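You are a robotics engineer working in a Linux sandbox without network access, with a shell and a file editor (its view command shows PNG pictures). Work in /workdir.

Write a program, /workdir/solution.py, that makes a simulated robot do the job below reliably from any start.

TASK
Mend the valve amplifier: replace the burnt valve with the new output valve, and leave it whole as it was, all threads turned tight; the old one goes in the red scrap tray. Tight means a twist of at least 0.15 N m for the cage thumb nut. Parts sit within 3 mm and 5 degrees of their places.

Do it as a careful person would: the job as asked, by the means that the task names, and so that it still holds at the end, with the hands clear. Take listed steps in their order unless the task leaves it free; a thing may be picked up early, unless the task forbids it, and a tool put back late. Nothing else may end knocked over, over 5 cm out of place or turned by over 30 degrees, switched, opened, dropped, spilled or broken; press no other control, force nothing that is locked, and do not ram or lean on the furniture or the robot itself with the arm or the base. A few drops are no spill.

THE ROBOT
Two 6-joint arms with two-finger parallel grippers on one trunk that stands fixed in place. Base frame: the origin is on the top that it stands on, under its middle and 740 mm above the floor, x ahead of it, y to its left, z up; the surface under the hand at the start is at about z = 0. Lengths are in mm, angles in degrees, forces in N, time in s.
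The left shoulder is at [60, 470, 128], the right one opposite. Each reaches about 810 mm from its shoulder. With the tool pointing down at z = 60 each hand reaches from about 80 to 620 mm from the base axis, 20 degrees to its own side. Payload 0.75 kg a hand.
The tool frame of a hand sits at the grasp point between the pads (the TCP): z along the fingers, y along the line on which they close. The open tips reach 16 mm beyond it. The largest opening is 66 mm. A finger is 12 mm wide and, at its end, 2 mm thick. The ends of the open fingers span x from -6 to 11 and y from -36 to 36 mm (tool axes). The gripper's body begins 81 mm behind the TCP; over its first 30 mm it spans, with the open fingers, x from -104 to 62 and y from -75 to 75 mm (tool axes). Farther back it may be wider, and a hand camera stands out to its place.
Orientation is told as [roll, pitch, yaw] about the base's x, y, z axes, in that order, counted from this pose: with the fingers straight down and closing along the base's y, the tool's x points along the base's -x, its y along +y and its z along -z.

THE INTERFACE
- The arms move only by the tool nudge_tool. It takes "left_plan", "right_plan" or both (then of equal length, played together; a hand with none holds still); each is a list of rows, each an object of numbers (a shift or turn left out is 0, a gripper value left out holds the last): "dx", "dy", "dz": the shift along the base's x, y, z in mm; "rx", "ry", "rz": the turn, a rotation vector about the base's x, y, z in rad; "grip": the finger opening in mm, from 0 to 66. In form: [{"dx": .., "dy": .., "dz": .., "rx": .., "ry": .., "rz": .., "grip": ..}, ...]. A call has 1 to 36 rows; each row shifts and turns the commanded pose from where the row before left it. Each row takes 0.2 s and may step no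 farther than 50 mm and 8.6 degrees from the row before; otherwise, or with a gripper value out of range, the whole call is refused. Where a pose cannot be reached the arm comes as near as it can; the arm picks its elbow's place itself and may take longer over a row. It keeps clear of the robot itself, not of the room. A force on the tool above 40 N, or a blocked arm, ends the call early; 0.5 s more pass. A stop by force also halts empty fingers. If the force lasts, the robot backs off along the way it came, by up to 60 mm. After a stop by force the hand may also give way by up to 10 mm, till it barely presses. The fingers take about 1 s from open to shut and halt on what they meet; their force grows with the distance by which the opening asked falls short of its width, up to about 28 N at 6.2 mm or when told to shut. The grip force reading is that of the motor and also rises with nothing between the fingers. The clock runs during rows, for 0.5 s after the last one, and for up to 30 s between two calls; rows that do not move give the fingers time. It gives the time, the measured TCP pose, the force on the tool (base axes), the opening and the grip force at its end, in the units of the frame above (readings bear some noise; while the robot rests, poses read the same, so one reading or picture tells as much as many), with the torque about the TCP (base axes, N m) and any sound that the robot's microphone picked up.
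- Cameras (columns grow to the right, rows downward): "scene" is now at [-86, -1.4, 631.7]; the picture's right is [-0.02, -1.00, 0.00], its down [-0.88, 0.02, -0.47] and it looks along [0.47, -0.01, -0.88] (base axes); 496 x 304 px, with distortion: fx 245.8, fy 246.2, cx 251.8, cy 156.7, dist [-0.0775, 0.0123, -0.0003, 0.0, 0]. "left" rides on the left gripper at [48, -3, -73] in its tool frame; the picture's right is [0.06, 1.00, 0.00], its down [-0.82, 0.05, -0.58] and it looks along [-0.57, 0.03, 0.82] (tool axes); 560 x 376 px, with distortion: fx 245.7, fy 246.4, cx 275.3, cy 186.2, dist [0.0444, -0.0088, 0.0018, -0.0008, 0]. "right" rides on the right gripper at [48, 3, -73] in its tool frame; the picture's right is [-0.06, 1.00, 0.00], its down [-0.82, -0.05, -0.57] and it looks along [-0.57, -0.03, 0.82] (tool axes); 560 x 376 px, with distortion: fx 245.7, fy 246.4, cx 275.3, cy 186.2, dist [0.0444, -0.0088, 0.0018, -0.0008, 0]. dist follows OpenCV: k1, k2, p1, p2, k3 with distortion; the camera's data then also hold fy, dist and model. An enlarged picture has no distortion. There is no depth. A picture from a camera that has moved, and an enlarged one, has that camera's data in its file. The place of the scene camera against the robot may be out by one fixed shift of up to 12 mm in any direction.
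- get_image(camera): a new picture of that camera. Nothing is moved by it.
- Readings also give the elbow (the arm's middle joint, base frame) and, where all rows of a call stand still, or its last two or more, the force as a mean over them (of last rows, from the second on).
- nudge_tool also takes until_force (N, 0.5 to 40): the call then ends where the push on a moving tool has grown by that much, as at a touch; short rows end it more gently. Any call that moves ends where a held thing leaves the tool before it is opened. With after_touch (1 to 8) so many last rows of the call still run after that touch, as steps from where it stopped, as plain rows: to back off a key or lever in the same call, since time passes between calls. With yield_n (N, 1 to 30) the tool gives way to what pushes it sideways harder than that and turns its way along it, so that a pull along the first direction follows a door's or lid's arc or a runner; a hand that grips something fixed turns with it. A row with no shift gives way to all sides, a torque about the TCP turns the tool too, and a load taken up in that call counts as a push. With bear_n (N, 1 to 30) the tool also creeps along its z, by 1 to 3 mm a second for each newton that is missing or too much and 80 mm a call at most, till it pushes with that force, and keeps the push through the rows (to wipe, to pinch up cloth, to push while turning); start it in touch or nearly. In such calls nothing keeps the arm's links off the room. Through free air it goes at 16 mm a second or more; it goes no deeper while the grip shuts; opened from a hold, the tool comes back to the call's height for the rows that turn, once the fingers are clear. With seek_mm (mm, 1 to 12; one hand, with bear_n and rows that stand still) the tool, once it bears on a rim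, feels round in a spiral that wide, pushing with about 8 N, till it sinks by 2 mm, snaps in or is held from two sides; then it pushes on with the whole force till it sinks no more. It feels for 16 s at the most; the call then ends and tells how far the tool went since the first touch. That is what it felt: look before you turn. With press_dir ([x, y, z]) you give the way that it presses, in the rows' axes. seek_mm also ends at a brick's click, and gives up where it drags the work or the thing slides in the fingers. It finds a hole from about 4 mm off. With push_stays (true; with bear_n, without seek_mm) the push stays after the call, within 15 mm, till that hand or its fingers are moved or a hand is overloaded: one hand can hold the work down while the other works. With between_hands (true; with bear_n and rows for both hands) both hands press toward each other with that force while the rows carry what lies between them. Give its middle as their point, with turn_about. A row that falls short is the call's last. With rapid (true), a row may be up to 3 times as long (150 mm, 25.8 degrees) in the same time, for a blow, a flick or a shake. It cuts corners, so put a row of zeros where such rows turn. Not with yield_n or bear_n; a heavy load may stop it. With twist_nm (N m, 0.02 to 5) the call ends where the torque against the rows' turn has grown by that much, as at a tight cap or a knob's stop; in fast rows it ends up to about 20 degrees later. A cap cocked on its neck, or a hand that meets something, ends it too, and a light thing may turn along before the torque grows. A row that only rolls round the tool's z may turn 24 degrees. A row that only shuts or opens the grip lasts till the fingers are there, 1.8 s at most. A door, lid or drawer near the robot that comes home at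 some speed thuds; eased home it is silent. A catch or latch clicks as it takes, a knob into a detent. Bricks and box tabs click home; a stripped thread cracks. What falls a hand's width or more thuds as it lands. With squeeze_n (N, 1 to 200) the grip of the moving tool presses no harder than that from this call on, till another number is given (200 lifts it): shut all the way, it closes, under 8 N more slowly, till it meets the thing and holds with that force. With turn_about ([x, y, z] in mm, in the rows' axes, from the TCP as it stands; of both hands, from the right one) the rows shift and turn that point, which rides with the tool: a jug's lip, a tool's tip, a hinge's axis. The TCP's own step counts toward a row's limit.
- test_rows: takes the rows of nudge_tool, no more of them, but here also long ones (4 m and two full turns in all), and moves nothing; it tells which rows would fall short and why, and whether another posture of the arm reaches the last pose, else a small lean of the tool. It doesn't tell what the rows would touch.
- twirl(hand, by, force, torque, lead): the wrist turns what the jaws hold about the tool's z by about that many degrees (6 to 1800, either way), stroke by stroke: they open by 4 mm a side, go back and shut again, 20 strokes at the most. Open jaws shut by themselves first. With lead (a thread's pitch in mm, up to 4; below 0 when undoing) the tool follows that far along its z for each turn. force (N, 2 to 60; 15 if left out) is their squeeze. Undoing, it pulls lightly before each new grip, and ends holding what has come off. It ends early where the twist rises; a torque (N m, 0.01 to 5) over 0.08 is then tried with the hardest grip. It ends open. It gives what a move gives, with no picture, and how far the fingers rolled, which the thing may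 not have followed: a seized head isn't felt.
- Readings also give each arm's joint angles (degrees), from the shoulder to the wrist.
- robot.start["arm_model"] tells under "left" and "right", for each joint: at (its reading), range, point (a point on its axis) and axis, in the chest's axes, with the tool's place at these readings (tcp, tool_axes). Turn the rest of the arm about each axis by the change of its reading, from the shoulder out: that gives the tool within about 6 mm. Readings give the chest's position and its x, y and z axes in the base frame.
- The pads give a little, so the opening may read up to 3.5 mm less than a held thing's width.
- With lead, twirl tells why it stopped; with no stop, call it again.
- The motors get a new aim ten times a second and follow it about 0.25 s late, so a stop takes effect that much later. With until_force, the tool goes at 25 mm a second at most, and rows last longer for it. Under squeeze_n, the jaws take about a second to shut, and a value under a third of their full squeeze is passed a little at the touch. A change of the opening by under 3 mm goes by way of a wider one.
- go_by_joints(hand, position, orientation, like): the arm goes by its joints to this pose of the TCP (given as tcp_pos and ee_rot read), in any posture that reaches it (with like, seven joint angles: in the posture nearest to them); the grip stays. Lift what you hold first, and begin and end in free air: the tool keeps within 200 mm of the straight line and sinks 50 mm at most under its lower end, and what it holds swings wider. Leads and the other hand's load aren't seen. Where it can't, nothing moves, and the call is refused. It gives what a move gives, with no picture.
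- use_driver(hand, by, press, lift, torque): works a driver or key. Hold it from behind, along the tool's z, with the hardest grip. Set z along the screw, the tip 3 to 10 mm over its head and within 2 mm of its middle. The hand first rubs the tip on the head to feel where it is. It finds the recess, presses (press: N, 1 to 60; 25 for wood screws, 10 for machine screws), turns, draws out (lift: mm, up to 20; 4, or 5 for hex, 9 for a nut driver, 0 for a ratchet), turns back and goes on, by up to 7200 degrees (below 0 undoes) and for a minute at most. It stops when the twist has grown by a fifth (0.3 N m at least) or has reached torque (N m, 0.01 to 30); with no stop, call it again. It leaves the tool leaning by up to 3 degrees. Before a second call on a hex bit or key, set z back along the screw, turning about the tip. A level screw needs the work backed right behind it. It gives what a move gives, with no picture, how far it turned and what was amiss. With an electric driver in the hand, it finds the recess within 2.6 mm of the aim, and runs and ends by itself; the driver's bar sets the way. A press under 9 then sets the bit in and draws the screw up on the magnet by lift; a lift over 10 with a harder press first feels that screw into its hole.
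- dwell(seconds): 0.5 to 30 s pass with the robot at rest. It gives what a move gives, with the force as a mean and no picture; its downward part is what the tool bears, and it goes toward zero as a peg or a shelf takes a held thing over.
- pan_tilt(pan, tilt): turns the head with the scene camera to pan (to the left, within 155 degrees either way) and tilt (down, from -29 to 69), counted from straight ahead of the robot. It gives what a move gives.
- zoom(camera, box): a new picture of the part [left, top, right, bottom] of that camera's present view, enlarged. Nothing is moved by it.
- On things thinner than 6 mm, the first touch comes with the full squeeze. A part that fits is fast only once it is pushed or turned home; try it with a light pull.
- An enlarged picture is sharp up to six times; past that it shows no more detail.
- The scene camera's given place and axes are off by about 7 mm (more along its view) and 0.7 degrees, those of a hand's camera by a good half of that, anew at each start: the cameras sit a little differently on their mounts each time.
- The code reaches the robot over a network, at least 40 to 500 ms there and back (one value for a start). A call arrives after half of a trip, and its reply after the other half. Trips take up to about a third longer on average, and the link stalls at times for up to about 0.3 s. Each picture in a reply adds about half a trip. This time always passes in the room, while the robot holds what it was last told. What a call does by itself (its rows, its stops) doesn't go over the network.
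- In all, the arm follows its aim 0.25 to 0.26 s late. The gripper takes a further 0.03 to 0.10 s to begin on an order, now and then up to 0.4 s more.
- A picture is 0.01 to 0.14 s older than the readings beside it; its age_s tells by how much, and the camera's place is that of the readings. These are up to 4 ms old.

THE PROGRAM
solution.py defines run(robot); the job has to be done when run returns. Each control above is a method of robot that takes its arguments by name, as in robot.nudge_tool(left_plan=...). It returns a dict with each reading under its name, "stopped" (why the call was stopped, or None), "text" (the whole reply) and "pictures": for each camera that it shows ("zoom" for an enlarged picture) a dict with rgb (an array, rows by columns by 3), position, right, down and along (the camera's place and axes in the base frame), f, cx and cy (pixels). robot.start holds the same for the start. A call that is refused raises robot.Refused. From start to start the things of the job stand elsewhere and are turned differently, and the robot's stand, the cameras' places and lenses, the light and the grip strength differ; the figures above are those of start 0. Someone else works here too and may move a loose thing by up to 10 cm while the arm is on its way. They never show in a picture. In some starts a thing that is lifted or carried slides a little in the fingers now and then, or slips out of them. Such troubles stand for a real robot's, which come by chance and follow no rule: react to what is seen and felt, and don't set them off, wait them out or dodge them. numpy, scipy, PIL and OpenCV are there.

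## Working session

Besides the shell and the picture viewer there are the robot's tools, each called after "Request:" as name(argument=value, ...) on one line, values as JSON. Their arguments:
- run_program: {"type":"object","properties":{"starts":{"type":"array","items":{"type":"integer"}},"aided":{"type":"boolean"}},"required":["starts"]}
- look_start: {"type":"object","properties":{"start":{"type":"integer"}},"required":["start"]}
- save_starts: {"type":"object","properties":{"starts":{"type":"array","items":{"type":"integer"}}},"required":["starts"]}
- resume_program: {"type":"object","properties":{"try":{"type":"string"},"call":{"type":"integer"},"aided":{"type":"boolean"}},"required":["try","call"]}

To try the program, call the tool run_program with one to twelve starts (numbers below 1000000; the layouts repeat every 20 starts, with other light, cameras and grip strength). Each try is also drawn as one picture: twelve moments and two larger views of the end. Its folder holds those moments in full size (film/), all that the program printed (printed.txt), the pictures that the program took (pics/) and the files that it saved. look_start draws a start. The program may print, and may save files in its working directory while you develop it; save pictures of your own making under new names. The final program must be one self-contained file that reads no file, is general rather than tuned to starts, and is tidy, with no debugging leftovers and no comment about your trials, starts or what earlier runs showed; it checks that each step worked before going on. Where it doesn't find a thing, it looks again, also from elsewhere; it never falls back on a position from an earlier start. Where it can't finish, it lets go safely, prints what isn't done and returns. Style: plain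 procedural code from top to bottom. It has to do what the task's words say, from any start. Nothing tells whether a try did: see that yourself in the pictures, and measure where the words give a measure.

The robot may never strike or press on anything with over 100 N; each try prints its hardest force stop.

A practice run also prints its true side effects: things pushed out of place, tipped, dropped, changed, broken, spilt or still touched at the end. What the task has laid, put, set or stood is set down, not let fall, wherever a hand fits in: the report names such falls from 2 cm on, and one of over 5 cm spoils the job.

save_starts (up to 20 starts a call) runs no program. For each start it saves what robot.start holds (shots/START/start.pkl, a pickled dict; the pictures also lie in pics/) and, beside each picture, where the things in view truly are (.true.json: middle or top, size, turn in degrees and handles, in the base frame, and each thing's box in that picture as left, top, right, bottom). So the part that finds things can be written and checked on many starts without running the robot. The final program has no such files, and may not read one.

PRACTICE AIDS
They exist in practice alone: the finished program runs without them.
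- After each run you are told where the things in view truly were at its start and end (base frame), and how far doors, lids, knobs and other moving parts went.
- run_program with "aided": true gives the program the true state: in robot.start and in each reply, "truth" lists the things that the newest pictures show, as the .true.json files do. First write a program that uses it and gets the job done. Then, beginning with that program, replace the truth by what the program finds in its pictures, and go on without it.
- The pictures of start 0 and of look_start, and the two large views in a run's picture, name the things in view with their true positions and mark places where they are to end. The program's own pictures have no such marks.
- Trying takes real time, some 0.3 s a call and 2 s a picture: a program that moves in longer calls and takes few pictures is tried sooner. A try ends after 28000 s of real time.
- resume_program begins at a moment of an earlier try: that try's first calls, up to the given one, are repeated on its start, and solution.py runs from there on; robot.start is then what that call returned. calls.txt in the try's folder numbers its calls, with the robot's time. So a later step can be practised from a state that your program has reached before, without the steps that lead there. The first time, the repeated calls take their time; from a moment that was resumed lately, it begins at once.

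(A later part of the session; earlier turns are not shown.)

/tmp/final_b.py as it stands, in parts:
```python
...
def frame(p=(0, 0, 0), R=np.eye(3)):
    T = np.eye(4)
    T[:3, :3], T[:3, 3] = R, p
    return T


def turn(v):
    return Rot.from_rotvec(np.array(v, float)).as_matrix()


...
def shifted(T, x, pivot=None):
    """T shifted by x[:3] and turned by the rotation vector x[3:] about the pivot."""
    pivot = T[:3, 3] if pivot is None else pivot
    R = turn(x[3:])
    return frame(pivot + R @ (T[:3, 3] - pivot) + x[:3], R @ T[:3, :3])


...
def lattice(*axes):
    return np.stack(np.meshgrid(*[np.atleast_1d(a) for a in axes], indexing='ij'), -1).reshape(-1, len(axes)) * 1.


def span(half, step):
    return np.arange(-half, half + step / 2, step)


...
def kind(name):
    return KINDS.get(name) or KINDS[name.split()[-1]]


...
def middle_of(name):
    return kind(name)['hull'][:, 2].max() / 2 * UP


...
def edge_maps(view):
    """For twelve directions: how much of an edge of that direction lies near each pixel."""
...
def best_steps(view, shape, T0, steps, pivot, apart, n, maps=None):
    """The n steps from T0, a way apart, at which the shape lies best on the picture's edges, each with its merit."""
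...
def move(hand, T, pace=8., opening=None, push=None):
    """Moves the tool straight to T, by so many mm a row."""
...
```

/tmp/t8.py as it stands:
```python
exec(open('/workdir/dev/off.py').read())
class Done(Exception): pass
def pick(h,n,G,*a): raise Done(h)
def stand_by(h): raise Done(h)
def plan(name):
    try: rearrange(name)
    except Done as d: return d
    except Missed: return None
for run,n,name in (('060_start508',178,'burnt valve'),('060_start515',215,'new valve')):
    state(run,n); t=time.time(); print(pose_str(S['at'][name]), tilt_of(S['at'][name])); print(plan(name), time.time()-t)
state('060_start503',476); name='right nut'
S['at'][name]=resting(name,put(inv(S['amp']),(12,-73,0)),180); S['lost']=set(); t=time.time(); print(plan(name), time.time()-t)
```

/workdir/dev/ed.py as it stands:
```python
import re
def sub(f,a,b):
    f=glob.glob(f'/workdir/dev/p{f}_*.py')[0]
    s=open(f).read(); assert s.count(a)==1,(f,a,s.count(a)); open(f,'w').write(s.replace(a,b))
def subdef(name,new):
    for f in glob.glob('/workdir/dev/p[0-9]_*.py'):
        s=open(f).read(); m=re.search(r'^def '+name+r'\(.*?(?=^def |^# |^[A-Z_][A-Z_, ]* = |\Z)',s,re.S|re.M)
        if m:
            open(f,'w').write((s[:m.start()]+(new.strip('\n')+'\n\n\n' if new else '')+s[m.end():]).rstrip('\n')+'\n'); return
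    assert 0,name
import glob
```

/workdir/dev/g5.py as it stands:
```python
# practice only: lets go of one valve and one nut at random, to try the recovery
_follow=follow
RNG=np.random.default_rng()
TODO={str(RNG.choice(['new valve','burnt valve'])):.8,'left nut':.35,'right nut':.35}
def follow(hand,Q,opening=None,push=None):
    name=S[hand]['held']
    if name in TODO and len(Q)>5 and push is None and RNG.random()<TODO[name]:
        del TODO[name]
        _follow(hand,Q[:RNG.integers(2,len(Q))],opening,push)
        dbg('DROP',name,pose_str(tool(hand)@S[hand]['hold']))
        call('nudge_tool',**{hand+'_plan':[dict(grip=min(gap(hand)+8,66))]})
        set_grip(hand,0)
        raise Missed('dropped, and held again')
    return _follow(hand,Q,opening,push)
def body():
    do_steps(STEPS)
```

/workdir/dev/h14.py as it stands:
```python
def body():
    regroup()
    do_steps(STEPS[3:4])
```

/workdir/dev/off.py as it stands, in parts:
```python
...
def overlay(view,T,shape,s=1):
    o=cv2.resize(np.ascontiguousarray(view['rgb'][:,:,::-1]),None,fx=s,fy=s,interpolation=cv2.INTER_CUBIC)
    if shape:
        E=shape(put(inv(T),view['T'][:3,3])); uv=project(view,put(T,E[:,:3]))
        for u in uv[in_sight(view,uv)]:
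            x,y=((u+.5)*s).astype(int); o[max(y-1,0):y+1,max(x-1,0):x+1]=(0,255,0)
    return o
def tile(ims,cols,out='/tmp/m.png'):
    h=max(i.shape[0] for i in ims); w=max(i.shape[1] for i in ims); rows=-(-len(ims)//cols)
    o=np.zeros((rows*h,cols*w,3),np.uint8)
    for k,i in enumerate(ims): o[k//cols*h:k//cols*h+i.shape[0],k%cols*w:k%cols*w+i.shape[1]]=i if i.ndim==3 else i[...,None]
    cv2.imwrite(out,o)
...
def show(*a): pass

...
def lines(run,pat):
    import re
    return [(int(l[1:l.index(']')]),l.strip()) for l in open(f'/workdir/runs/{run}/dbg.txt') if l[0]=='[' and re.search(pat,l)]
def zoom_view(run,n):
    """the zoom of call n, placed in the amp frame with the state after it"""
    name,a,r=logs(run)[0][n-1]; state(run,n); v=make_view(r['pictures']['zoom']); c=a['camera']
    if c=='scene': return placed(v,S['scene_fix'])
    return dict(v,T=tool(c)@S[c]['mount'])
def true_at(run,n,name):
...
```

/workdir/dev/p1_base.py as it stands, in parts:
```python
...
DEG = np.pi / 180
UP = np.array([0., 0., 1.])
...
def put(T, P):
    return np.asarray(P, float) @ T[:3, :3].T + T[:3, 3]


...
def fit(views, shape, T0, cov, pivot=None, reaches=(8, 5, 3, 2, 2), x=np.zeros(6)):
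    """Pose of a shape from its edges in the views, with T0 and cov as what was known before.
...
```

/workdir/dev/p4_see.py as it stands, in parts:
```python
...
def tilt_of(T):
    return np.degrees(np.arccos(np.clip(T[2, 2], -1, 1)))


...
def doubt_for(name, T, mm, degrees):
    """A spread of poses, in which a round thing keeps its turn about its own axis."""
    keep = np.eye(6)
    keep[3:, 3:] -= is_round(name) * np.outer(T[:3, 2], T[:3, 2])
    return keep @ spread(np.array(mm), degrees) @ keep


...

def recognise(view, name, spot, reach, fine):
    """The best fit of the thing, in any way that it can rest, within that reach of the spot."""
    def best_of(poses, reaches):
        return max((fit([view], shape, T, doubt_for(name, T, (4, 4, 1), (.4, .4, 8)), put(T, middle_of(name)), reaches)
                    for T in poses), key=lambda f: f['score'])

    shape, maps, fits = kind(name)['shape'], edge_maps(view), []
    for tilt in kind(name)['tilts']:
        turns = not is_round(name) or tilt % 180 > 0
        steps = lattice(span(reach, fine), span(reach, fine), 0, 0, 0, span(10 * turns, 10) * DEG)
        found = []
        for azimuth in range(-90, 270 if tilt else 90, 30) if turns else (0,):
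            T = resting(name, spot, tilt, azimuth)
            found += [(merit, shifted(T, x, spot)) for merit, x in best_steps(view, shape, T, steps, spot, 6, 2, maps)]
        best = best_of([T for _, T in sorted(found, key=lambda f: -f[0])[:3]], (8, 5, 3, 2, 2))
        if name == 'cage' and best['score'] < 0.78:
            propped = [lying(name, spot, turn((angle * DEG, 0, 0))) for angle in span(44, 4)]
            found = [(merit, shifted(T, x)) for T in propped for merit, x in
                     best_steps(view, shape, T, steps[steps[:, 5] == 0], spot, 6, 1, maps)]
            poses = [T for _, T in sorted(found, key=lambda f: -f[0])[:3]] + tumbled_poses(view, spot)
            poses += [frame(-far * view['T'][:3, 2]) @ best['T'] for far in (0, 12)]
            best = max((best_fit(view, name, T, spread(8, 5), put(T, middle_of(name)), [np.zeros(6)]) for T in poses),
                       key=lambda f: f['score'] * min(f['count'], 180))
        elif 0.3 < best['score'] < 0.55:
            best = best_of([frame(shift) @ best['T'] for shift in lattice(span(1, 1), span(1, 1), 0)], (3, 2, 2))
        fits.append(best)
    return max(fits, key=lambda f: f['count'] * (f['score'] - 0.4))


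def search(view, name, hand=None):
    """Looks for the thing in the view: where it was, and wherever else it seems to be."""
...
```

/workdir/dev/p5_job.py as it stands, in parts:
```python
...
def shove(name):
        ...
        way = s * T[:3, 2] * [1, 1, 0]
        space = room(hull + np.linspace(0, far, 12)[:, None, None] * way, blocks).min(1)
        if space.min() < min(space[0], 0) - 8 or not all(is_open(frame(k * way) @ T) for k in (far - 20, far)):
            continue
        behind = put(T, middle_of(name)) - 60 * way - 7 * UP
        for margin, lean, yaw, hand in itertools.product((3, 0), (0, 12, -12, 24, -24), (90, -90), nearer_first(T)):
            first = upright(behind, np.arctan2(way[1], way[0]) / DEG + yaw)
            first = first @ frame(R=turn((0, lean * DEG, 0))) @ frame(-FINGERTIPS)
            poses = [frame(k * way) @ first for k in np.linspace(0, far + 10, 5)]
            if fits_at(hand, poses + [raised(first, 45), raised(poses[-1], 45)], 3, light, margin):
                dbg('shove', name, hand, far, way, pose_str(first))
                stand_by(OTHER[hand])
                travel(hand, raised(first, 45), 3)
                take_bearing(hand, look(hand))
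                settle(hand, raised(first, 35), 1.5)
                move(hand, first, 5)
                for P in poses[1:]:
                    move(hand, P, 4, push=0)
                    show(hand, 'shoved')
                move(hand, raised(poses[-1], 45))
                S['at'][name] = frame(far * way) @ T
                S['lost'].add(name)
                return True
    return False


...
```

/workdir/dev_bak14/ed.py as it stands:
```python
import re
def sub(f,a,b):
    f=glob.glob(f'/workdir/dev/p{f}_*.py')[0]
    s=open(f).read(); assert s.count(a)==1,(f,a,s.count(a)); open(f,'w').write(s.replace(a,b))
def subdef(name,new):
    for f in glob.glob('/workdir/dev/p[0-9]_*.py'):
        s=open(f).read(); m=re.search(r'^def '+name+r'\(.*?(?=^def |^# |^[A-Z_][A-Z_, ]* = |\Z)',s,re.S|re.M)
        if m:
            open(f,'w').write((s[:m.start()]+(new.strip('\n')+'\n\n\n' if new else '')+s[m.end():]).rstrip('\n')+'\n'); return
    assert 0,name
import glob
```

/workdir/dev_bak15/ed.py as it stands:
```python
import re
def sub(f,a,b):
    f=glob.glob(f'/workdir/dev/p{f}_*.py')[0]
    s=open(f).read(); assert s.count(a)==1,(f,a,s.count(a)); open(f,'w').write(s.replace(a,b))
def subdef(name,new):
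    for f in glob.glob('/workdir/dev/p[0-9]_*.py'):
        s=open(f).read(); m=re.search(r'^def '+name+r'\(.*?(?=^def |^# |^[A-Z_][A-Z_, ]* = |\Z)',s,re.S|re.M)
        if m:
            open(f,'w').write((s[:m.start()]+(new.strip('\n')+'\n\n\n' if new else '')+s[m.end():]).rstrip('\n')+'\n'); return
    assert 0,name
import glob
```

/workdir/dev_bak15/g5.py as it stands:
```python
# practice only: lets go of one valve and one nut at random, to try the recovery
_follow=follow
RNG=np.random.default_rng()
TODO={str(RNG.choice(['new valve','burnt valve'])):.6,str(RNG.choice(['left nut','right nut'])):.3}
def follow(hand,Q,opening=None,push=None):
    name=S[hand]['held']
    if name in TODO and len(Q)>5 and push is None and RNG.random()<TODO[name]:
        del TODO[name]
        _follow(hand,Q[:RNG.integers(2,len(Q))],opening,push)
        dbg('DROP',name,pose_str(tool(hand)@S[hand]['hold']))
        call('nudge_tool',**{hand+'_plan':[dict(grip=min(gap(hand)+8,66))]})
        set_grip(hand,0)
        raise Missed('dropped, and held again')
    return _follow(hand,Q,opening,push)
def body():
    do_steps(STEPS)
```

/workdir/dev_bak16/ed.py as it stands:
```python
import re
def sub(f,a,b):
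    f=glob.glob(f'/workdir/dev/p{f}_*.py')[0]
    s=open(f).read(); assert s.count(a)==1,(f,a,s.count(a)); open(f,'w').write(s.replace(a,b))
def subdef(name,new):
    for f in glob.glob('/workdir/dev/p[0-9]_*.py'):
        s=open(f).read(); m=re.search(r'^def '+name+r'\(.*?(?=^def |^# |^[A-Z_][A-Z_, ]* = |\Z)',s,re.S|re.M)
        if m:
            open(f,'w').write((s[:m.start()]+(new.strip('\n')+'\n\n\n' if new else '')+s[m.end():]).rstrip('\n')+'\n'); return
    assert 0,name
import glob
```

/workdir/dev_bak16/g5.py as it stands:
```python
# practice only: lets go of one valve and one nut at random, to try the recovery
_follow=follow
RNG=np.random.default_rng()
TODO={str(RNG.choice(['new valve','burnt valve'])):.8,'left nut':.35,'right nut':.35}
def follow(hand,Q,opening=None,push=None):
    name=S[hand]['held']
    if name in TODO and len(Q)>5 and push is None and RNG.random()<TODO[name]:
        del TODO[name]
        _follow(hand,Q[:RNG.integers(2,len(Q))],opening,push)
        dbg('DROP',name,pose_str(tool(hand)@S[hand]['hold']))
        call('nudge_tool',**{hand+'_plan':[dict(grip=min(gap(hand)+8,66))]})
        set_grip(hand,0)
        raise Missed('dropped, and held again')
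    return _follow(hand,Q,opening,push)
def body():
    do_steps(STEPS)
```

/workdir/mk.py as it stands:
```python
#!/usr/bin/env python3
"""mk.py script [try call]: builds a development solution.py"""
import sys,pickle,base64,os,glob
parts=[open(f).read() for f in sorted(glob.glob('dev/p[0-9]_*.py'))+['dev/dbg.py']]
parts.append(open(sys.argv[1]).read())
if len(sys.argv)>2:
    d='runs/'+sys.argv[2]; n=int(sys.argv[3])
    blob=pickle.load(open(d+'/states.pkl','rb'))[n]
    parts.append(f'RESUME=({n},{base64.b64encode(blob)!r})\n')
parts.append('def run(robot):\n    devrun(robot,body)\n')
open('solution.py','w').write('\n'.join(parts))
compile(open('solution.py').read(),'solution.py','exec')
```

```bash
cd /workdir; cat > /tmp/e4.py <<'E'
import glob; exec(open('/workdir/dev/ed.py').read())
sub(5,'''for k in np.linspace(0, far + 10, 5)]''','''for k in np.arange(0, far + 11, 7)]''')
sub(5,'''                for P in poses[1:]:
                    move(hand, P, 4, push=0)
                    show(hand, 'shoved')
''','''                move(hand, poses[-1], 4, push=0)
                show(hand, 'shoved')
''')
E
python3 /tmp/e4.py; python3 /tmp/t8.py | head -3
cat > /tmp/t10.py <<'E'
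exec(open('/workdir/dev/off.py').read())
import re
run='060_start512'; name='burnt valve'; shape=kind(name)['shape']
def propped(view,name,spot,reach,maps):
    eye=view['T'][:3,3]; aim=spot+30*UP; found=[]
    steps = lattice(span(reach, 3), span(reach, 3), 0, 0, 0, 0)
    for tilt,az in lattice((55,72,108,125),range(0,360,15)):
        R=turn(UP*az*DEG)@turn((0,tilt*DEG,0))
        middle=aim+(eye-aim)*18/(eye-aim)[2]
        T=frame(middle-R@middle_of(name),R)
        found+=[(m,shifted(T,x)) for m,x in best_steps(view,shape,T,steps,middle,6,1,maps)]
    poses=[T for _,T in sorted(found,key=lambda f:-f[0])[:4]]
    for _ in range(2):
        fs=[fit([view],shape,T,doubt_for(name,T,(10,10,10),10),put(T,middle_of(name)),(8,5,3,2,2)) for T in poses]
        poses=[f['T'] for f in fs]
    return max(fs,key=lambda f:f['score'])
ims=[]
for n,l in lines(run,'burnt valve at')[:16]:
    if n<150: continue
    spot=np.array([float(x) for x in re.search(r'at \[(.*?)\]',l).group(1).split()])
    v=zoom_view(run,n); t=time.time()
    f=propped(v,name,spot,33,edge_maps(v))
    print(l[:70],'| propped',round(f['score'],2),f['count'],put(f['T'],middle_of(name)),round(tilt_of(f['T'])),'%.1fs'%(time.time()-t))
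    ims.append(overlay(v,f['T'],shape))
tile(ims[:9],3)
print(true_at(run,160,name))
E
python3 /tmp/t10.py
```

```text
[  46.23 -180.98   17.61] tilt [  8.53 -87.55] yaw 5.6 92.03238304142843
shove burnt valve right 195.00 [-0.99 -0.1   0.  ] [ 149.06 -174.85   25.09] tilt [0. 0.] yaw -84.4
left 6.196722745895386
[151] burnt valve at [ 136. -192.    0.] score 0.38 n 166 x [ 0.88 -0. | propped 0.79 168 [ 122.51 -180.08   52.99] 63 1.8s
[152] burnt valve at [ 101.76 -201.03    0.  ] score 0.28 n 178 x [ 0. | propped 0.8 166 [ 121.58 -179.78   53.89] 63 1.5s
[153] burnt valve at [  68. -148.   56.] score 0.34 n 176 x [ 0.4  -0. | propped 0.46 168 [  86.06 -166.75   98.73] 57 1.4s
[154] burnt valve at [  32. -280.    0.] score 0.30 n 166 x [-1.    0. | propped 0.42 166 [   6.69 -261.04   52.57] 55 1.5s
[155] burnt valve at [ 208. -584.    0.] score 0.25 n 156 x [0.37 0.3  | propped 0.29 179 [ 224.18 -600.51   47.96] 69 1.4s
[156] burnt valve at [-204.  -52.    0.] score 0.38 n 200 x [0.96 0.01 | propped 0.35 162 [-231.96  -51.83   50.81] 127 1.4s
[157] burnt valve at [-232.  -92.    0.] score 0.35 n 183 x [ 0.12 -0. | propped 0.33 168 [-247.5   -70.66   43.45] 67 1.5s
[158] burnt valve at [ 0.  0. 57.] score 0.33 n 168 x [-0.04  0.03  0. | propped 0.33 151 [-34.54  -1.61 110.21] 126 1.5s
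[162] burnt valve at [-120. -392.    0.] score 0.22 n 96 x [-0.71 -0.2 | propped 0.29 137 [-142.73 -336.67   45.91] 108 1.5s
[163] burnt valve at [ 101.76 -201.03    0.  ] score 0.27 n 185 x [-0. | propped 0.3 166 [  60.17 -119.29   53.99] 72 1.5s
[164] burnt valve at [ -32. -224.    0.] score 0.32 n 148 x [-0.07  0. | propped 0.29 168 [ -30.01 -190.1    49.33] 127 1.4s
[165] burnt valve at [ 120. -360.    0.] score 0.29 n 152 x [ 0.56  0. | propped 0.18 178 [ 140.05 -294.61   47.2 ] 51 1.4s
[166] burnt valve at [-220. -376.    0.] score 0.19 n 49 x [-0.74 -0.8 | propped 0.3 107 [-195.93 -334.45   47.82] 73 1.4s
[167] burnt valve at [204. 160.   0.] score 0.16 n 65 x [-0.31  0.18 - | propped 0.34 71 [208.6  141.92  49.96] 105 1.5s
[168] burnt valve at [-220.  -84.    0.] score 0.25 n 149 x [ 0.27  1. | propped 0.28 164 [-243.77  -76.35   45.55] 72 1.4s
[169] burnt valve at [ 0.  0. 57.] score 0.46 n 114 x [-0.08  0.   -0. | propped 0.43 78 [  1.54  48.48 102.68] 57 1.5s
[([119.0, -179.0, 58.0], -26.0, 63)]
```

View /tmp/m.png

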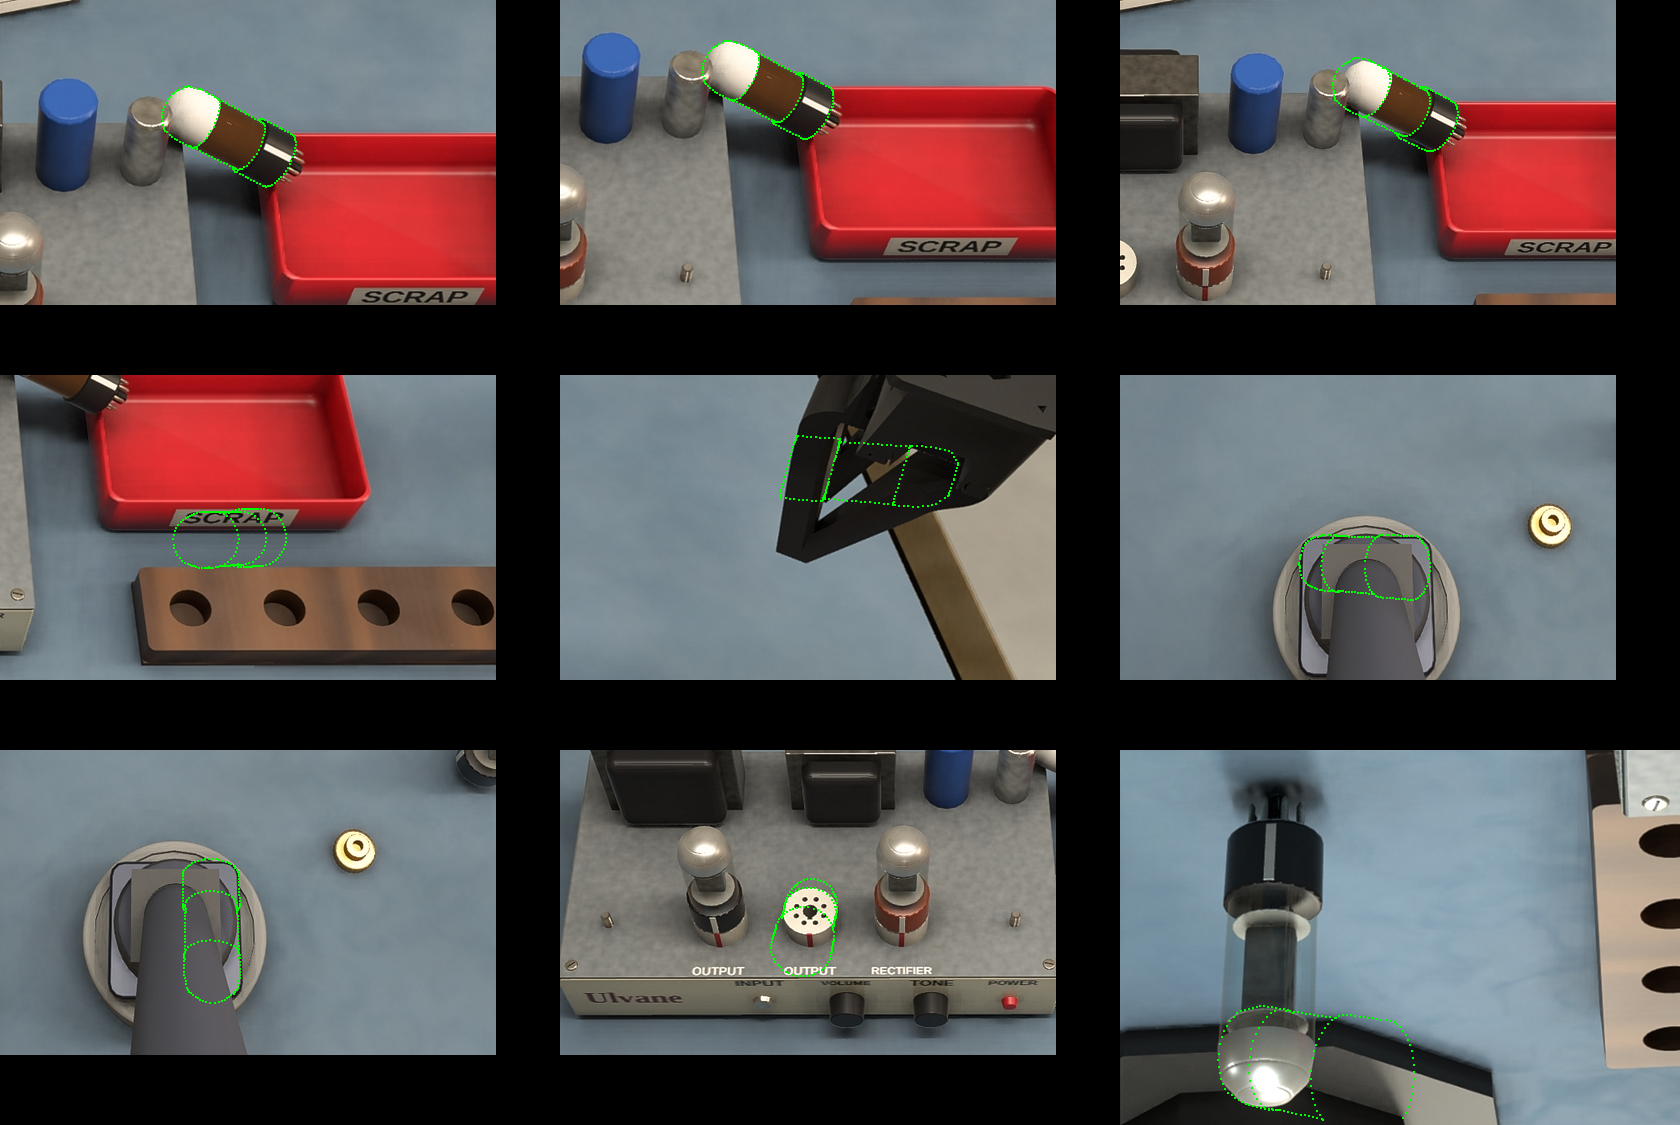

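```bash
cd /workdir; cat > /tmp/e5.py <<'E'
import glob; exec(open('/workdir/dev/ed.py').read())
sub(4,'''def recognise(view, name, spot, reach, fine):
''','''def leaning_fit(view, name, spot, reach, maps):
    """The best fit of a valve that leans on something near the spot."""
    shape, ray, found = kind(name)['shape'], view['T'][:3, 3] - spot - 30 * UP, []
    middle, steps = spot + 30 * UP + 18 * ray / ray[2], lattice(span(reach, 3), span(reach, 3), 0, 0, 0, 0)
    for tilt, azimuth in lattice((35, 55, 72, 108, 125), range(0, 360, 15)):
        R = turn(UP * azimuth * DEG) @ turn((0, tilt * DEG, 0))
        T = frame(middle - R @ middle_of(name), R)
        found += [(merit, shifted(T, x)) for merit, x in best_steps(view, shape, T, steps, middle, 6, 1, maps)]
    poses = [T for _, T in sorted(found, key=lambda f: -f[0])[:4]]
    for _ in range(2):
        fits = [fit([view], shape, T, doubt_for(name, T, 10, 10), put(T, middle_of(name))) for T in poses]
        poses = [f['T'] for f in fits]
    return max(fits, key=lambda f: f['score'])


def recognise(view, name, spot, reach, fine):
''')
sub(4,'''    return max(fits, key=lambda f: f['count'] * (f['score'] - 0.4))
''','''    best = max(fits, key=lambda f: f['count'] * (f['score'] - 0.4))
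    if name.endswith('valve') and best['score'] < 0.52:
        leaning = leaning_fit(view, name, spot, reach, maps)
        best = leaning if leaning['score'] > max(0.56, best['score'] + 0.12) and leaning['count'] > 120 else best
    return best
''')
E
python3 /tmp/e5.py; ./mk.py dev/h14.py 060_start512 135
```

```text
(no output)
```

Request:
resume_program(try="060_start512", call=135, aided=true)

```text
start 512: the program ran to its end; ended at 425 s after 63 calls; force stops 0; side effects: none; picture: runs/063_start512/film.png
truly, at the start (base frame, mm): valve cage middle [252.0, 50.0, 104.0], turned -90.0 degrees; output valve middle [252.0, 104.0, 100.0], turned -90.0 degrees; output valve middle [105.0, -190.0, 43.0], turned 177.0 degrees; rectifier valve middle [252.0, -4.0, 100.0], turned -90.0 degrees; cage thumb nut middle [252.0, 172.0, 68.0], turned -90.0 degrees; cage thumb nut middle [252.0, -72.0, 68.0], turned -90.0 degrees; burnt valve middle [252.0, 50.0, 100.0], turned -90.0 degrees; red scrap tray top [345.0, -225.0, 4.0], turned -90.0 degrees; amplifier chassis middle [293.0, 50.0, 62.0], turned -90.0 degrees; scrap tray middle [345.0, -225.0, 17.0], turned -90.0 degrees; valve holder middle [235.0, -270.0, 10.0], turned 0.0 degrees; leaflet middle [569.0, 173.0, 133.0], turned -76.0 degrees
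truly, at the end (base frame, mm): valve cage middle [310.0, 390.0, 48.0], turned -90.0 degrees; output valve middle [252.0, 104.0, 100.0], turned -90.0 degrees; output valve middle [105.0, -190.0, 43.0], turned 177.0 degrees; rectifier valve middle [252.0, -4.0, 100.0], turned -90.0 degrees; cage thumb nut middle [227.0, 262.0, 10.0], turned -68.0 degrees; cage thumb nut middle [53.0, -109.0, 10.0], turned -164.0 degrees; burnt valve middle [344.0, -221.0, 19.0], turned 1.0 degrees; red scrap tray top [345.0, -226.0, 4.0], turned -90.0 degrees; valve holder middle [235.0, -270.0, 10.0], turned 0.0 degrees; scrap tray middle [345.0, -226.0, 17.0], turned -90.0 degrees; amplifier chassis middle [293.0, 50.0, 62.0], turned -90.0 degrees; leaflet middle [569.0, 173.0, 133.0], turned -76.0 degrees
The amplifier is mended.
```

```bash
cd /workdir; rm -rf dev_bak16; cp -r dev dev_bak16; sed -e "s/^TODO=.*/TODO={'burnt valve':.7,'new valve':.45,'right nut':.2}/" dev/g5.py > dev/g6.py; grep TODO= dev/g6.py; ./mk.py dev/g6.py
```

```text
TODO={'burnt valve':.7,'new valve':.45,'right nut':.2}
```

Request:
run_program(starts=[521,523,524,527,530,531,534,536,538], aided=true)

```text
start 521: the program ran to its end; ended at 1025 s after 470 calls; force stops 0; side effects: none; picture: runs/064_start521/film.png
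truly, at the start (base frame, mm): valve cage middle [252.0, 50.0, 104.0], turned -90.0 degrees; output valve middle [252.0, 104.0, 100.0], turned -90.0 degrees; output valve middle [114.0, 111.0, 43.0], turned -36.0 degrees; rectifier valve middle [252.0, -4.0, 100.0], turned -90.0 degrees; cage thumb nut middle [252.0, 172.0, 68.0], turned -90.0 degrees; cage thumb nut middle [252.0, -72.0, 68.0], turned -90.0 degrees; burnt valve middle [252.0, 50.0, 100.0], turned -90.0 degrees; red scrap tray top [345.0, -225.0, 4.0], turned -90.0 degrees; amplifier chassis middle [293.0, 50.0, 62.0], turned -90.0 degrees; scrap tray middle [345.0, -225.0, 17.0], turned -90.0 degrees; valve holder middle [235.0, -270.0, 10.0], turned 0.0 degrees; leaflet middle [577.0, -54.0, 133.0], turned -97.0 degrees
truly, at the end (base frame, mm): valve cage middle [251.0, 50.0, 104.0], turned -90.0 degrees; output valve middle [252.0, 104.0, 100.0], turned -90.0 degrees; output valve middle [252.0, 50.0, 100.0], turned -90.0 degrees; rectifier valve middle [252.0, -4.0, 100.0], turned -90.0 degrees; cage thumb nut middle [252.0, 172.0, 67.0], turned -81.0 degrees; cage thumb nut middle [252.0, -72.0, 67.0], turned -157.0 degrees; burnt valve middle [335.0, -224.0, 19.0], turned 173.0 degrees; red scrap tray top [345.0, -225.0, 4.0], turned -90.0 degrees; valve holder middle [235.0, -270.0, 10.0], turned 0.0 degrees; scrap tray middle [345.0, -225.0, 17.0], turned -90.0 degrees; amplifier chassis middle [293.0, 50.0, 62.0], turned -90.0 degrees; leaflet middle [577.0, -54.0, 133.0], turned -97.0 degrees
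fitting the new valve: the new valve slipped out of the fingers
putting the thumb nuts on: the right nut slipped out of the fingers
The amplifier is mended.

start 523: the program ran to its end; ended at 904 s after 373 calls; force stops 0; side effects: none; picture: runs/064_start523/film.png
truly, at the start (base frame, mm): valve cage middle [252.0, 50.0, 104.0], turned -90.0 degrees; output valve middle [252.0, 104.0, 100.0], turned -90.0 degrees; output valve middle [114.0, 8.0, 43.0], turned 144.0 degrees; rectifier valve middle [252.0, -4.0, 100.0], turned -90.0 degrees; cage thumb nut middle [252.0, 172.0, 68.0], turned -90.0 degrees; cage thumb nut middle [252.0, -72.0, 68.0], turned -90.0 degrees; burnt valve middle [252.0, 50.0, 100.0], turned -90.0 degrees; red scrap tray top [345.0, -225.0, 4.0], turned -90.0 degrees; amplifier chassis middle [293.0, 50.0, 62.0], turned -90.0 degrees; scrap tray middle [345.0, -225.0, 17.0], turned -90.0 degrees; valve holder middle [235.0, -270.0, 10.0], turned 0.0 degrees; leaflet middle [532.0, -54.0, 133.0], turned -89.0 degrees
truly, at the end (base frame, mm): valve cage middle [252.0, 50.0, 104.0], turned -90.0 degrees; output valve middle [252.0, 104.0, 100.0], turned -90.0 degrees; output valve middle [252.0, 50.0, 100.0], turned -90.0 degrees; rectifier valve middle [252.0, -4.0, 100.0], turned -90.0 degrees; cage thumb nut middle [252.0, 172.0, 67.0], turned -78.0 degrees; cage thumb nut middle [252.0, -72.0, 67.0], turned 142.0 degrees; burnt valve middle [343.0, -218.0, 19.0], turned 170.0 degrees; red scrap tray top [345.0, -225.0, 4.0], turned -90.0 degrees; valve holder middle [235.0, -270.0, 10.0], turned 0.0 degrees; scrap tray middle [345.0, -225.0, 17.0], turned -90.0 degrees; amplifier chassis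 middle [293.0, 50.0, 62.0], turned -90.0 degrees; leaflet middle [532.0, -54.0, 133.0], turned -89.0 degrees
fitting the new valve: dropped, and held again
The amplifier is mended.

start 524: the program ran to its end; ended at 978 s after 384 calls; force stops 0; side effects: none; picture: runs/064_start524/film.png
truly, at the start (base frame, mm): valve cage middle [202.0, 100.0, 104.0], turned -90.0 degrees; output valve middle [202.0, 154.0, 100.0], turned -90.0 degrees; output valve middle [60.0, 93.0, 43.0], turned -83.0 degrees; rectifier valve middle [202.0, 46.0, 100.0], turned -90.0 degrees; cage thumb nut middle [202.0, 222.0, 68.0], turned -90.0 degrees; cage thumb nut middle [202.0, -22.0, 68.0], turned -90.0 degrees; burnt valve middle [202.0, 100.0, 100.0], turned -90.0 degrees; red scrap tray top [295.0, -175.0, 4.0], turned -90.0 degrees; amplifier chassis middle [243.0, 100.0, 62.0], turned -90.0 degrees; leaflet middle [520.0, 64.0, 133.0], turned -82.0 degrees; valve holder middle [185.0, -220.0, 10.0], turned 0.0 degrees; scrap tray middle [295.0, -175.0, 17.0], turned -90.0 degrees
truly, at the end (base frame, mm): valve cage middle [202.0, 100.0, 104.0], turned -90.0 degrees; output valve middle [202.0, 154.0, 100.0], turned -90.0 degrees; output valve middle [202.0, 100.0, 100.0], turned -89.0 degrees; rectifier valve middle [202.0, 46.0, 100.0], turned -90.0 degrees; cage thumb nut middle [202.0, 222.0, 67.0], turned 27.0 degrees; cage thumb nut middle [202.0, -22.0, 67.0], turned -47.0 degrees; burnt valve middle [284.0, -180.0, 19.0], turned -173.0 degrees; red scrap tray top [295.0, -175.0, 4.0], turned -90.0 degrees; valve holder middle [185.0, -220.0, 10.0], turned 0.0 degrees; scrap tray middle [295.0, -175.0, 17.0], turned -90.0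 degrees; amplifier chassis middle [243.0, 100.0, 62.0], turned -90.0 degrees; leaflet middle [520.0, 64.0, 133.0], turned -82.0 degrees
laying the burnt valve in the tray: the burnt valve slipped out of the fingers
The amplifier is mended.

start 527: the program ran to its end; ended at 1206 s after 581 calls; force stops 0; side effects: none; picture: runs/064_start527/film.png
truly, at the start (base frame, mm): valve cage middle [152.0, 0.0, 104.0], turned -90.0 degrees; output valve middle [152.0, 54.0, 100.0], turned -90.0 degrees; output valve middle [41.0, -135.0, 43.0], turned 90.0 degrees; rectifier valve middle [152.0, -54.0, 100.0], turned -90.0 degrees; cage thumb nut middle [152.0, 122.0, 68.0], turned -90.0 degrees; cage thumb nut middle [152.0, -122.0, 68.0], turned -90.0 degrees; burnt valve middle [152.0, 0.0, 100.0], turned -90.0 degrees; red scrap tray top [245.0, -275.0, 4.0], turned -90.0 degrees; amplifier chassis middle [193.0, 0.0, 62.0], turned -90.0 degrees; leaflet middle [454.0, 48.0, 133.0], turned -77.0 degrees; scrap tray middle [245.0, -275.0, 17.0], turned -90.0 degrees; valve holder middle [135.0, -320.0, 10.0], turned 0.0 degrees
truly, at the end (base frame, mm): valve cage middle [152.0, 0.0, 104.0], turned -90.0 degrees; output valve middle [152.0, 54.0, 100.0], turned -90.0 degrees; output valve middle [41.0, -135.0, 43.0], turned 90.0 degrees; rectifier valve middle [152.0, -54.0, 100.0], turned -90.0 degrees; cage thumb nut middle [125.0, 211.0, 10.0], turned -43.0 degrees; cage thumb nut middle [-115.0, -261.0, 10.0], turned -136.0 degrees; burnt valve middle [152.0, 0.0, 100.0], turned -90.0 degrees; red scrap tray top [245.0, -275.0, 4.0], turned -90.0 degrees; scrap tray middle [245.0, -275.0, 17.0], turned -90.0 degrees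; valve holder middle [135.0, -320.0, 10.0], turned 0.0 degrees; leaflet middle [454.0, 48.0, 133.0], turned -77.0 degrees; amplifier chassis middle [193.0, 0.0, 62.0], turned -90.0 degrees
undoing the thumb nuts: the right nut slipped out of the fingers
undoing the thumb nuts: the right nut is nowhere to be seen
undoing the thumb nuts: the right nut is nowhere to be seen
undoing the thumb nuts: the right nut is nowhere to be seen
undoing the thumb nuts: the right nut is nowhere to be seen
undoing the thumb nuts: the right nut is nowhere to be seen
undoing the thumb nuts: the right nut is nowhere to be seen
undoing the thumb nuts: the right nut is nowhere to be seen
undoing the thumb nuts: the right nut is nowhere to be seen
undoing the thumb nuts: the right nut is nowhere to be seen
Not done: undoing the thumb nuts, taking the cage off, laying the burnt valve in the tray, fitting the new valve, putting the cage back, putting the thumb nuts on, tightening the thumb nuts, the last check.

start 530: the program ran to its end; ended at 901 s after 381 calls; force stops 0; side effects: none; picture: runs/064_start530/film.png
truly, at the start (base frame, mm): valve cage middle [252.0, 50.0, 104.0], turned -90.0 degrees; output valve middle [252.0, 104.0, 100.0], turned -90.0 degrees; output valve middle [109.0, 129.0, 43.0], turned 42.0 degrees; rectifier valve middle [252.0, -4.0, 100.0], turned -90.0 degrees; cage thumb nut middle [252.0, 172.0, 68.0], turned -90.0 degrees; cage thumb nut middle [252.0, -72.0, 68.0], turned -90.0 degrees; burnt valve middle [252.0, 50.0, 100.0], turned -90.0 degrees; red scrap tray top [345.0, -225.0, 4.0], turned -90.0 degrees; amplifier chassis middle [293.0, 50.0, 62.0], turned -90.0 degrees; scrap tray middle [345.0, -225.0, 17.0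], turned -90.0 degrees; valve holder middle [235.0, -270.0, 10.0], turned 0.0 degrees; leaflet middle [540.0, 30.0, 133.0], turned -97.0 degrees
truly, at the end (base frame, mm): valve cage middle [253.0, 49.0, 104.0], turned -90.0 degrees; output valve middle [252.0, 104.0, 100.0], turned -90.0 degrees; output valve middle [252.0, 50.0, 100.0], turned -90.0 degrees; rectifier valve middle [252.0, -4.0, 100.0], turned -90.0 degrees; cage thumb nut middle [252.0, 172.0, 67.0], turned 103.0 degrees; cage thumb nut middle [252.0, -72.0, 67.0], turned -35.0 degrees; burnt valve middle [345.0, -222.0, 19.0], turned 170.0 degrees; red scrap tray top [345.0, -225.0, 4.0], turned -90.0 degrees; valve holder middle [235.0, -270.0, 10.0], turned 0.0 degrees; scrap tray middle [345.0, -225.0, 17.0], turned -90.0 degrees; amplifier chassis middle [293.0, 50.0, 62.0], turned -90.0 degrees; leaflet middle [540.0, 30.0, 133.0], turned -97.0 degrees
putting the thumb nuts on: the left nut is not where it was
The amplifier is mended.

start 531: the program ran to its end; ended at 835 s after 344 calls; force stops 0; side effects: none; picture: runs/064_start531/film.png
truly, at the start (base frame, mm): valve cage middle [252.0, 50.0, 104.0], turned -90.0 degrees; output valve middle [252.0, 104.0, 100.0], turned -90.0 degrees; output valve middle [110.0, -11.0, 43.0], turned -134.0 degrees; rectifier valve middle [252.0, -4.0, 100.0], turned -90.0 degrees; cage thumb nut middle [252.0, 172.0, 68.0], turned -90.0 degrees; cage thumb nut middle [252.0, -72.0, 68.0], turned -90.0 degrees; burnt valve middle [252.0, 50.0, 100.0], turned -90.0 degrees; red scrap tray top [345.0, -225.0, 4.0], turned -90.0 degrees; amplifier chassis middle [293.0, 50.0, 62.0], turned -90.0 degrees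; scrap tray middle [345.0, -225.0, 17.0], turned -90.0 degrees; valve holder middle [235.0, -270.0, 10.0], turned 0.0 degrees; leaflet middle [583.0, 143.0, 133.0], turned -91.0 degrees
truly, at the end (base frame, mm): valve cage middle [252.0, 50.0, 104.0], turned -90.0 degrees; output valve middle [252.0, 104.0, 100.0], turned -90.0 degrees; output valve middle [252.0, 50.0, 100.0], turned -90.0 degrees; rectifier valve middle [252.0, -4.0, 100.0], turned -90.0 degrees; cage thumb nut middle [252.0, 172.0, 67.0], turned 2.0 degrees; cage thumb nut middle [252.0, -72.0, 67.0], turned -13.0 degrees; burnt valve middle [344.0, -224.0, 19.0], turned 170.0 degrees; red scrap tray top [345.0, -225.0, 4.0], turned -90.0 degrees; valve holder middle [235.0, -270.0, 10.0], turned 0.0 degrees; scrap tray middle [345.0, -225.0, 17.0], turned -90.0 degrees; amplifier chassis middle [293.0, 50.0, 62.0], turned -90.0 degrees; leaflet middle [583.0, 143.0, 133.0], turned -91.0 degrees
The amplifier is mended.

start 534: the program ran to its end; ended at 1042 s after 448 calls; force stops 0; side effects: va burnt was dropped, not set down; picture: runs/064_start534/film.png
truly, at the start (base frame, mm): valve cage middle [252.0, 50.0, 104.0], turned -90.0 degrees; output valve middle [252.0, 104.0, 100.0], turned -90.0 degrees; output valve middle [43.0, -88.0, 43.0], turned 140.0 degrees; rectifier valve middle [252.0, -4.0, 100.0], turned -90.0 degrees; cage thumb nut middle [252.0, 172.0, 68.0], turned -90.0 degrees; cage thumb nut middle [252.0, -72.0, 68.0], turned -90.0 degrees; burnt valve middle [252.0, 50.0, 100.0], turned -90.0 degrees; red scrap tray top [345.0, -225.0, 4.0], turned -90.0 degrees; amplifier chassis middle [293.0, 50.0, 62.0], turned -90.0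 degrees; scrap tray middle [345.0, -225.0, 17.0], turned -90.0 degrees; valve holder middle [235.0, -270.0, 10.0], turned 0.0 degrees; leaflet middle [526.0, 29.0, 133.0], turned -95.0 degrees
truly, at the end (base frame, mm): valve cage middle [253.0, 50.0, 104.0], turned -90.0 degrees; output valve middle [252.0, 104.0, 100.0], turned -90.0 degrees; output valve middle [252.0, 50.0, 100.0], turned -90.0 degrees; rectifier valve middle [252.0, -4.0, 100.0], turned -90.0 degrees; cage thumb nut middle [252.0, 172.0, 67.0], turned -8.0 degrees; cage thumb nut middle [252.0, -72.0, 67.0], turned 162.0 degrees; burnt valve middle [317.0, -221.0, 19.0], turned -161.0 degrees; red scrap tray top [345.0, -225.0, 4.0], turned -90.0 degrees; valve holder middle [235.0, -270.0, 10.0], turned 0.0 degrees; scrap tray middle [345.0, -225.0, 17.0], turned -90.0 degrees; amplifier chassis middle [293.0, 50.0, 62.0], turned -90.0 degrees; leaflet middle [526.0, 29.0, 133.0], turned -95.0 degrees
laying the burnt valve in the tray: the burnt valve slipped out of the fingers
fitting the new valve: the new valve slipped out of the fingers
The amplifier is mended.

start 536: the program ran to its end; ended at 897 s after 357 calls; force stops 0; side effects: none; picture: runs/064_start536/film.png
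truly, at the start (base frame, mm): valve cage middle [202.0, 100.0, 104.0], turned -90.0 degrees; output valve middle [202.0, 154.0, 100.0], turned -90.0 degrees; output valve middle [85.0, 73.0, 43.0], turned 170.0 degrees; rectifier valve middle [202.0, 46.0, 100.0], turned -90.0 degrees; cage thumb nut middle [202.0, 222.0, 68.0], turned -90.0 degrees; cage thumb nut middle [202.0, -22.0, 68.0], turned -90.0 degrees; burnt valve middle [202.0, 100.0, 100.0], turned -90.0 degrees; red scrap tray top [295.0, -175.0, 4.0], turned -90.0 degrees; amplifier chassis middle [243.0, 100.0, 62.0], turned -90.0 degrees; leaflet middle [464.0, 39.0, 133.0], turned -92.0 degrees; valve holder middle [185.0, -220.0, 10.0], turned 0.0 degrees; scrap tray middle [295.0, -175.0, 17.0], turned -90.0 degrees
truly, at the end (base frame, mm): valve cage middle [202.0, 100.0, 104.0], turned -90.0 degrees; output valve middle [202.0, 154.0, 100.0], turned -90.0 degrees; output valve middle [202.0, 100.0, 100.0], turned -90.0 degrees; rectifier valve middle [202.0, 46.0, 100.0], turned -90.0 degrees; cage thumb nut middle [202.0, 222.0, 67.0], turned 38.0 degrees; cage thumb nut middle [202.0, -22.0, 67.0], turned -113.0 degrees; burnt valve middle [282.0, -175.0, 20.0], turned -178.0 degrees; red scrap tray top [295.0, -175.0, 4.0], turned -90.0 degrees; valve holder middle [185.0, -220.0, 10.0], turned 0.0 degrees; scrap tray middle [295.0, -175.0, 17.0], turned -90.0 degrees; amplifier chassis middle [243.0, 100.0, 62.0], turned -90.0 degrees; leaflet middle [464.0, 39.0, 133.0], turned -92.0 degrees
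laying the burnt valve in the tray: the burnt valve slipped out of the fingers
The amplifier is mended.

start 538: the program ran to its end; ended at 1370 s after 674 calls; force stops 2, the hardest at 40 N; side effects: none; picture: runs/064_start538/film.png
truly, at the start (base frame, mm): valve cage middle [252.0, 100.0, 104.0], turned -90.0 degrees; output valve middle [252.0, 154.0, 100.0], turned -90.0 degrees; output valve middle [106.0, -61.0, 15.0], turned -172.0 degrees; rectifier valve middle [252.0, 46.0, 100.0], turned -90.0 degrees; cage thumb nut middle [252.0, 222.0, 68.0], turned -90.0 degrees; cage thumb nut middle [252.0, -22.0, 68.0], turned -90.0 degrees; burnt valve middle [252.0, 100.0, 100.0], turned -90.0 degrees; red scrap tray top [345.0, -175.0, 4.0], turned -90.0 degrees; amplifier chassis middle [293.0, 100.0, 62.0], turned -90.0 degrees; scrap tray middle [345.0, -175.0, 17.0], turned -90.0 degrees; valve holder middle [143.0, -224.0, 10.0], turned 10.0 degrees; leaflet middle [540.0, 152.0, 133.0], turned -81.0 degrees
truly, at the end (base frame, mm): valve cage middle [251.0, 100.0, 104.0], turned -90.0 degrees; output valve middle [252.0, 154.0, 100.0], turned -90.0 degrees; output valve middle [252.0, 100.0, 100.0], turned -89.0 degrees; rectifier valve middle [252.0, 46.0, 100.0], turned -89.0 degrees; cage thumb nut middle [252.0, 222.0, 67.0], turned 157.0 degrees; cage thumb nut middle [252.0, -22.0, 67.0], turned 166.0 degrees; burnt valve middle [345.0, -179.0, 19.0], turned 10.0 degrees; red scrap tray top [345.0, -175.0, 4.0], turned -90.0 degrees; valve holder middle [143.0, -224.0, 10.0], turned 10.0 degrees; scrap tray middle [345.0, -175.0, 17.0], turned -90.0 degrees; amplifier chassis middle [293.0, 100.0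, 62.0], turned -90.0 degrees; leaflet middle [540.0, 152.0, 133.0], turned -81.0 degrees
laying the burnt valve in the tray: the burnt valve slipped out of the fingers
laying the burnt valve in the tray: the fingers did not get the burnt valve
laying the burnt valve in the tray: stopped in row 5 (right hand): the force on the tool passed its limit at 40 N (the readings are from after the stop); the commanded pose is now the measured one
laying the burnt valve in the tray: stopped in row 10 (right hand): the force on the tool passed its limit at 40 N (the readings are from after the stop); the commanded pose is now the measured one
fitting the new valve: the new valve slipped out of the fingers
putting the thumb nuts on: the left nut is not where it was
The amplifier is mended.
```

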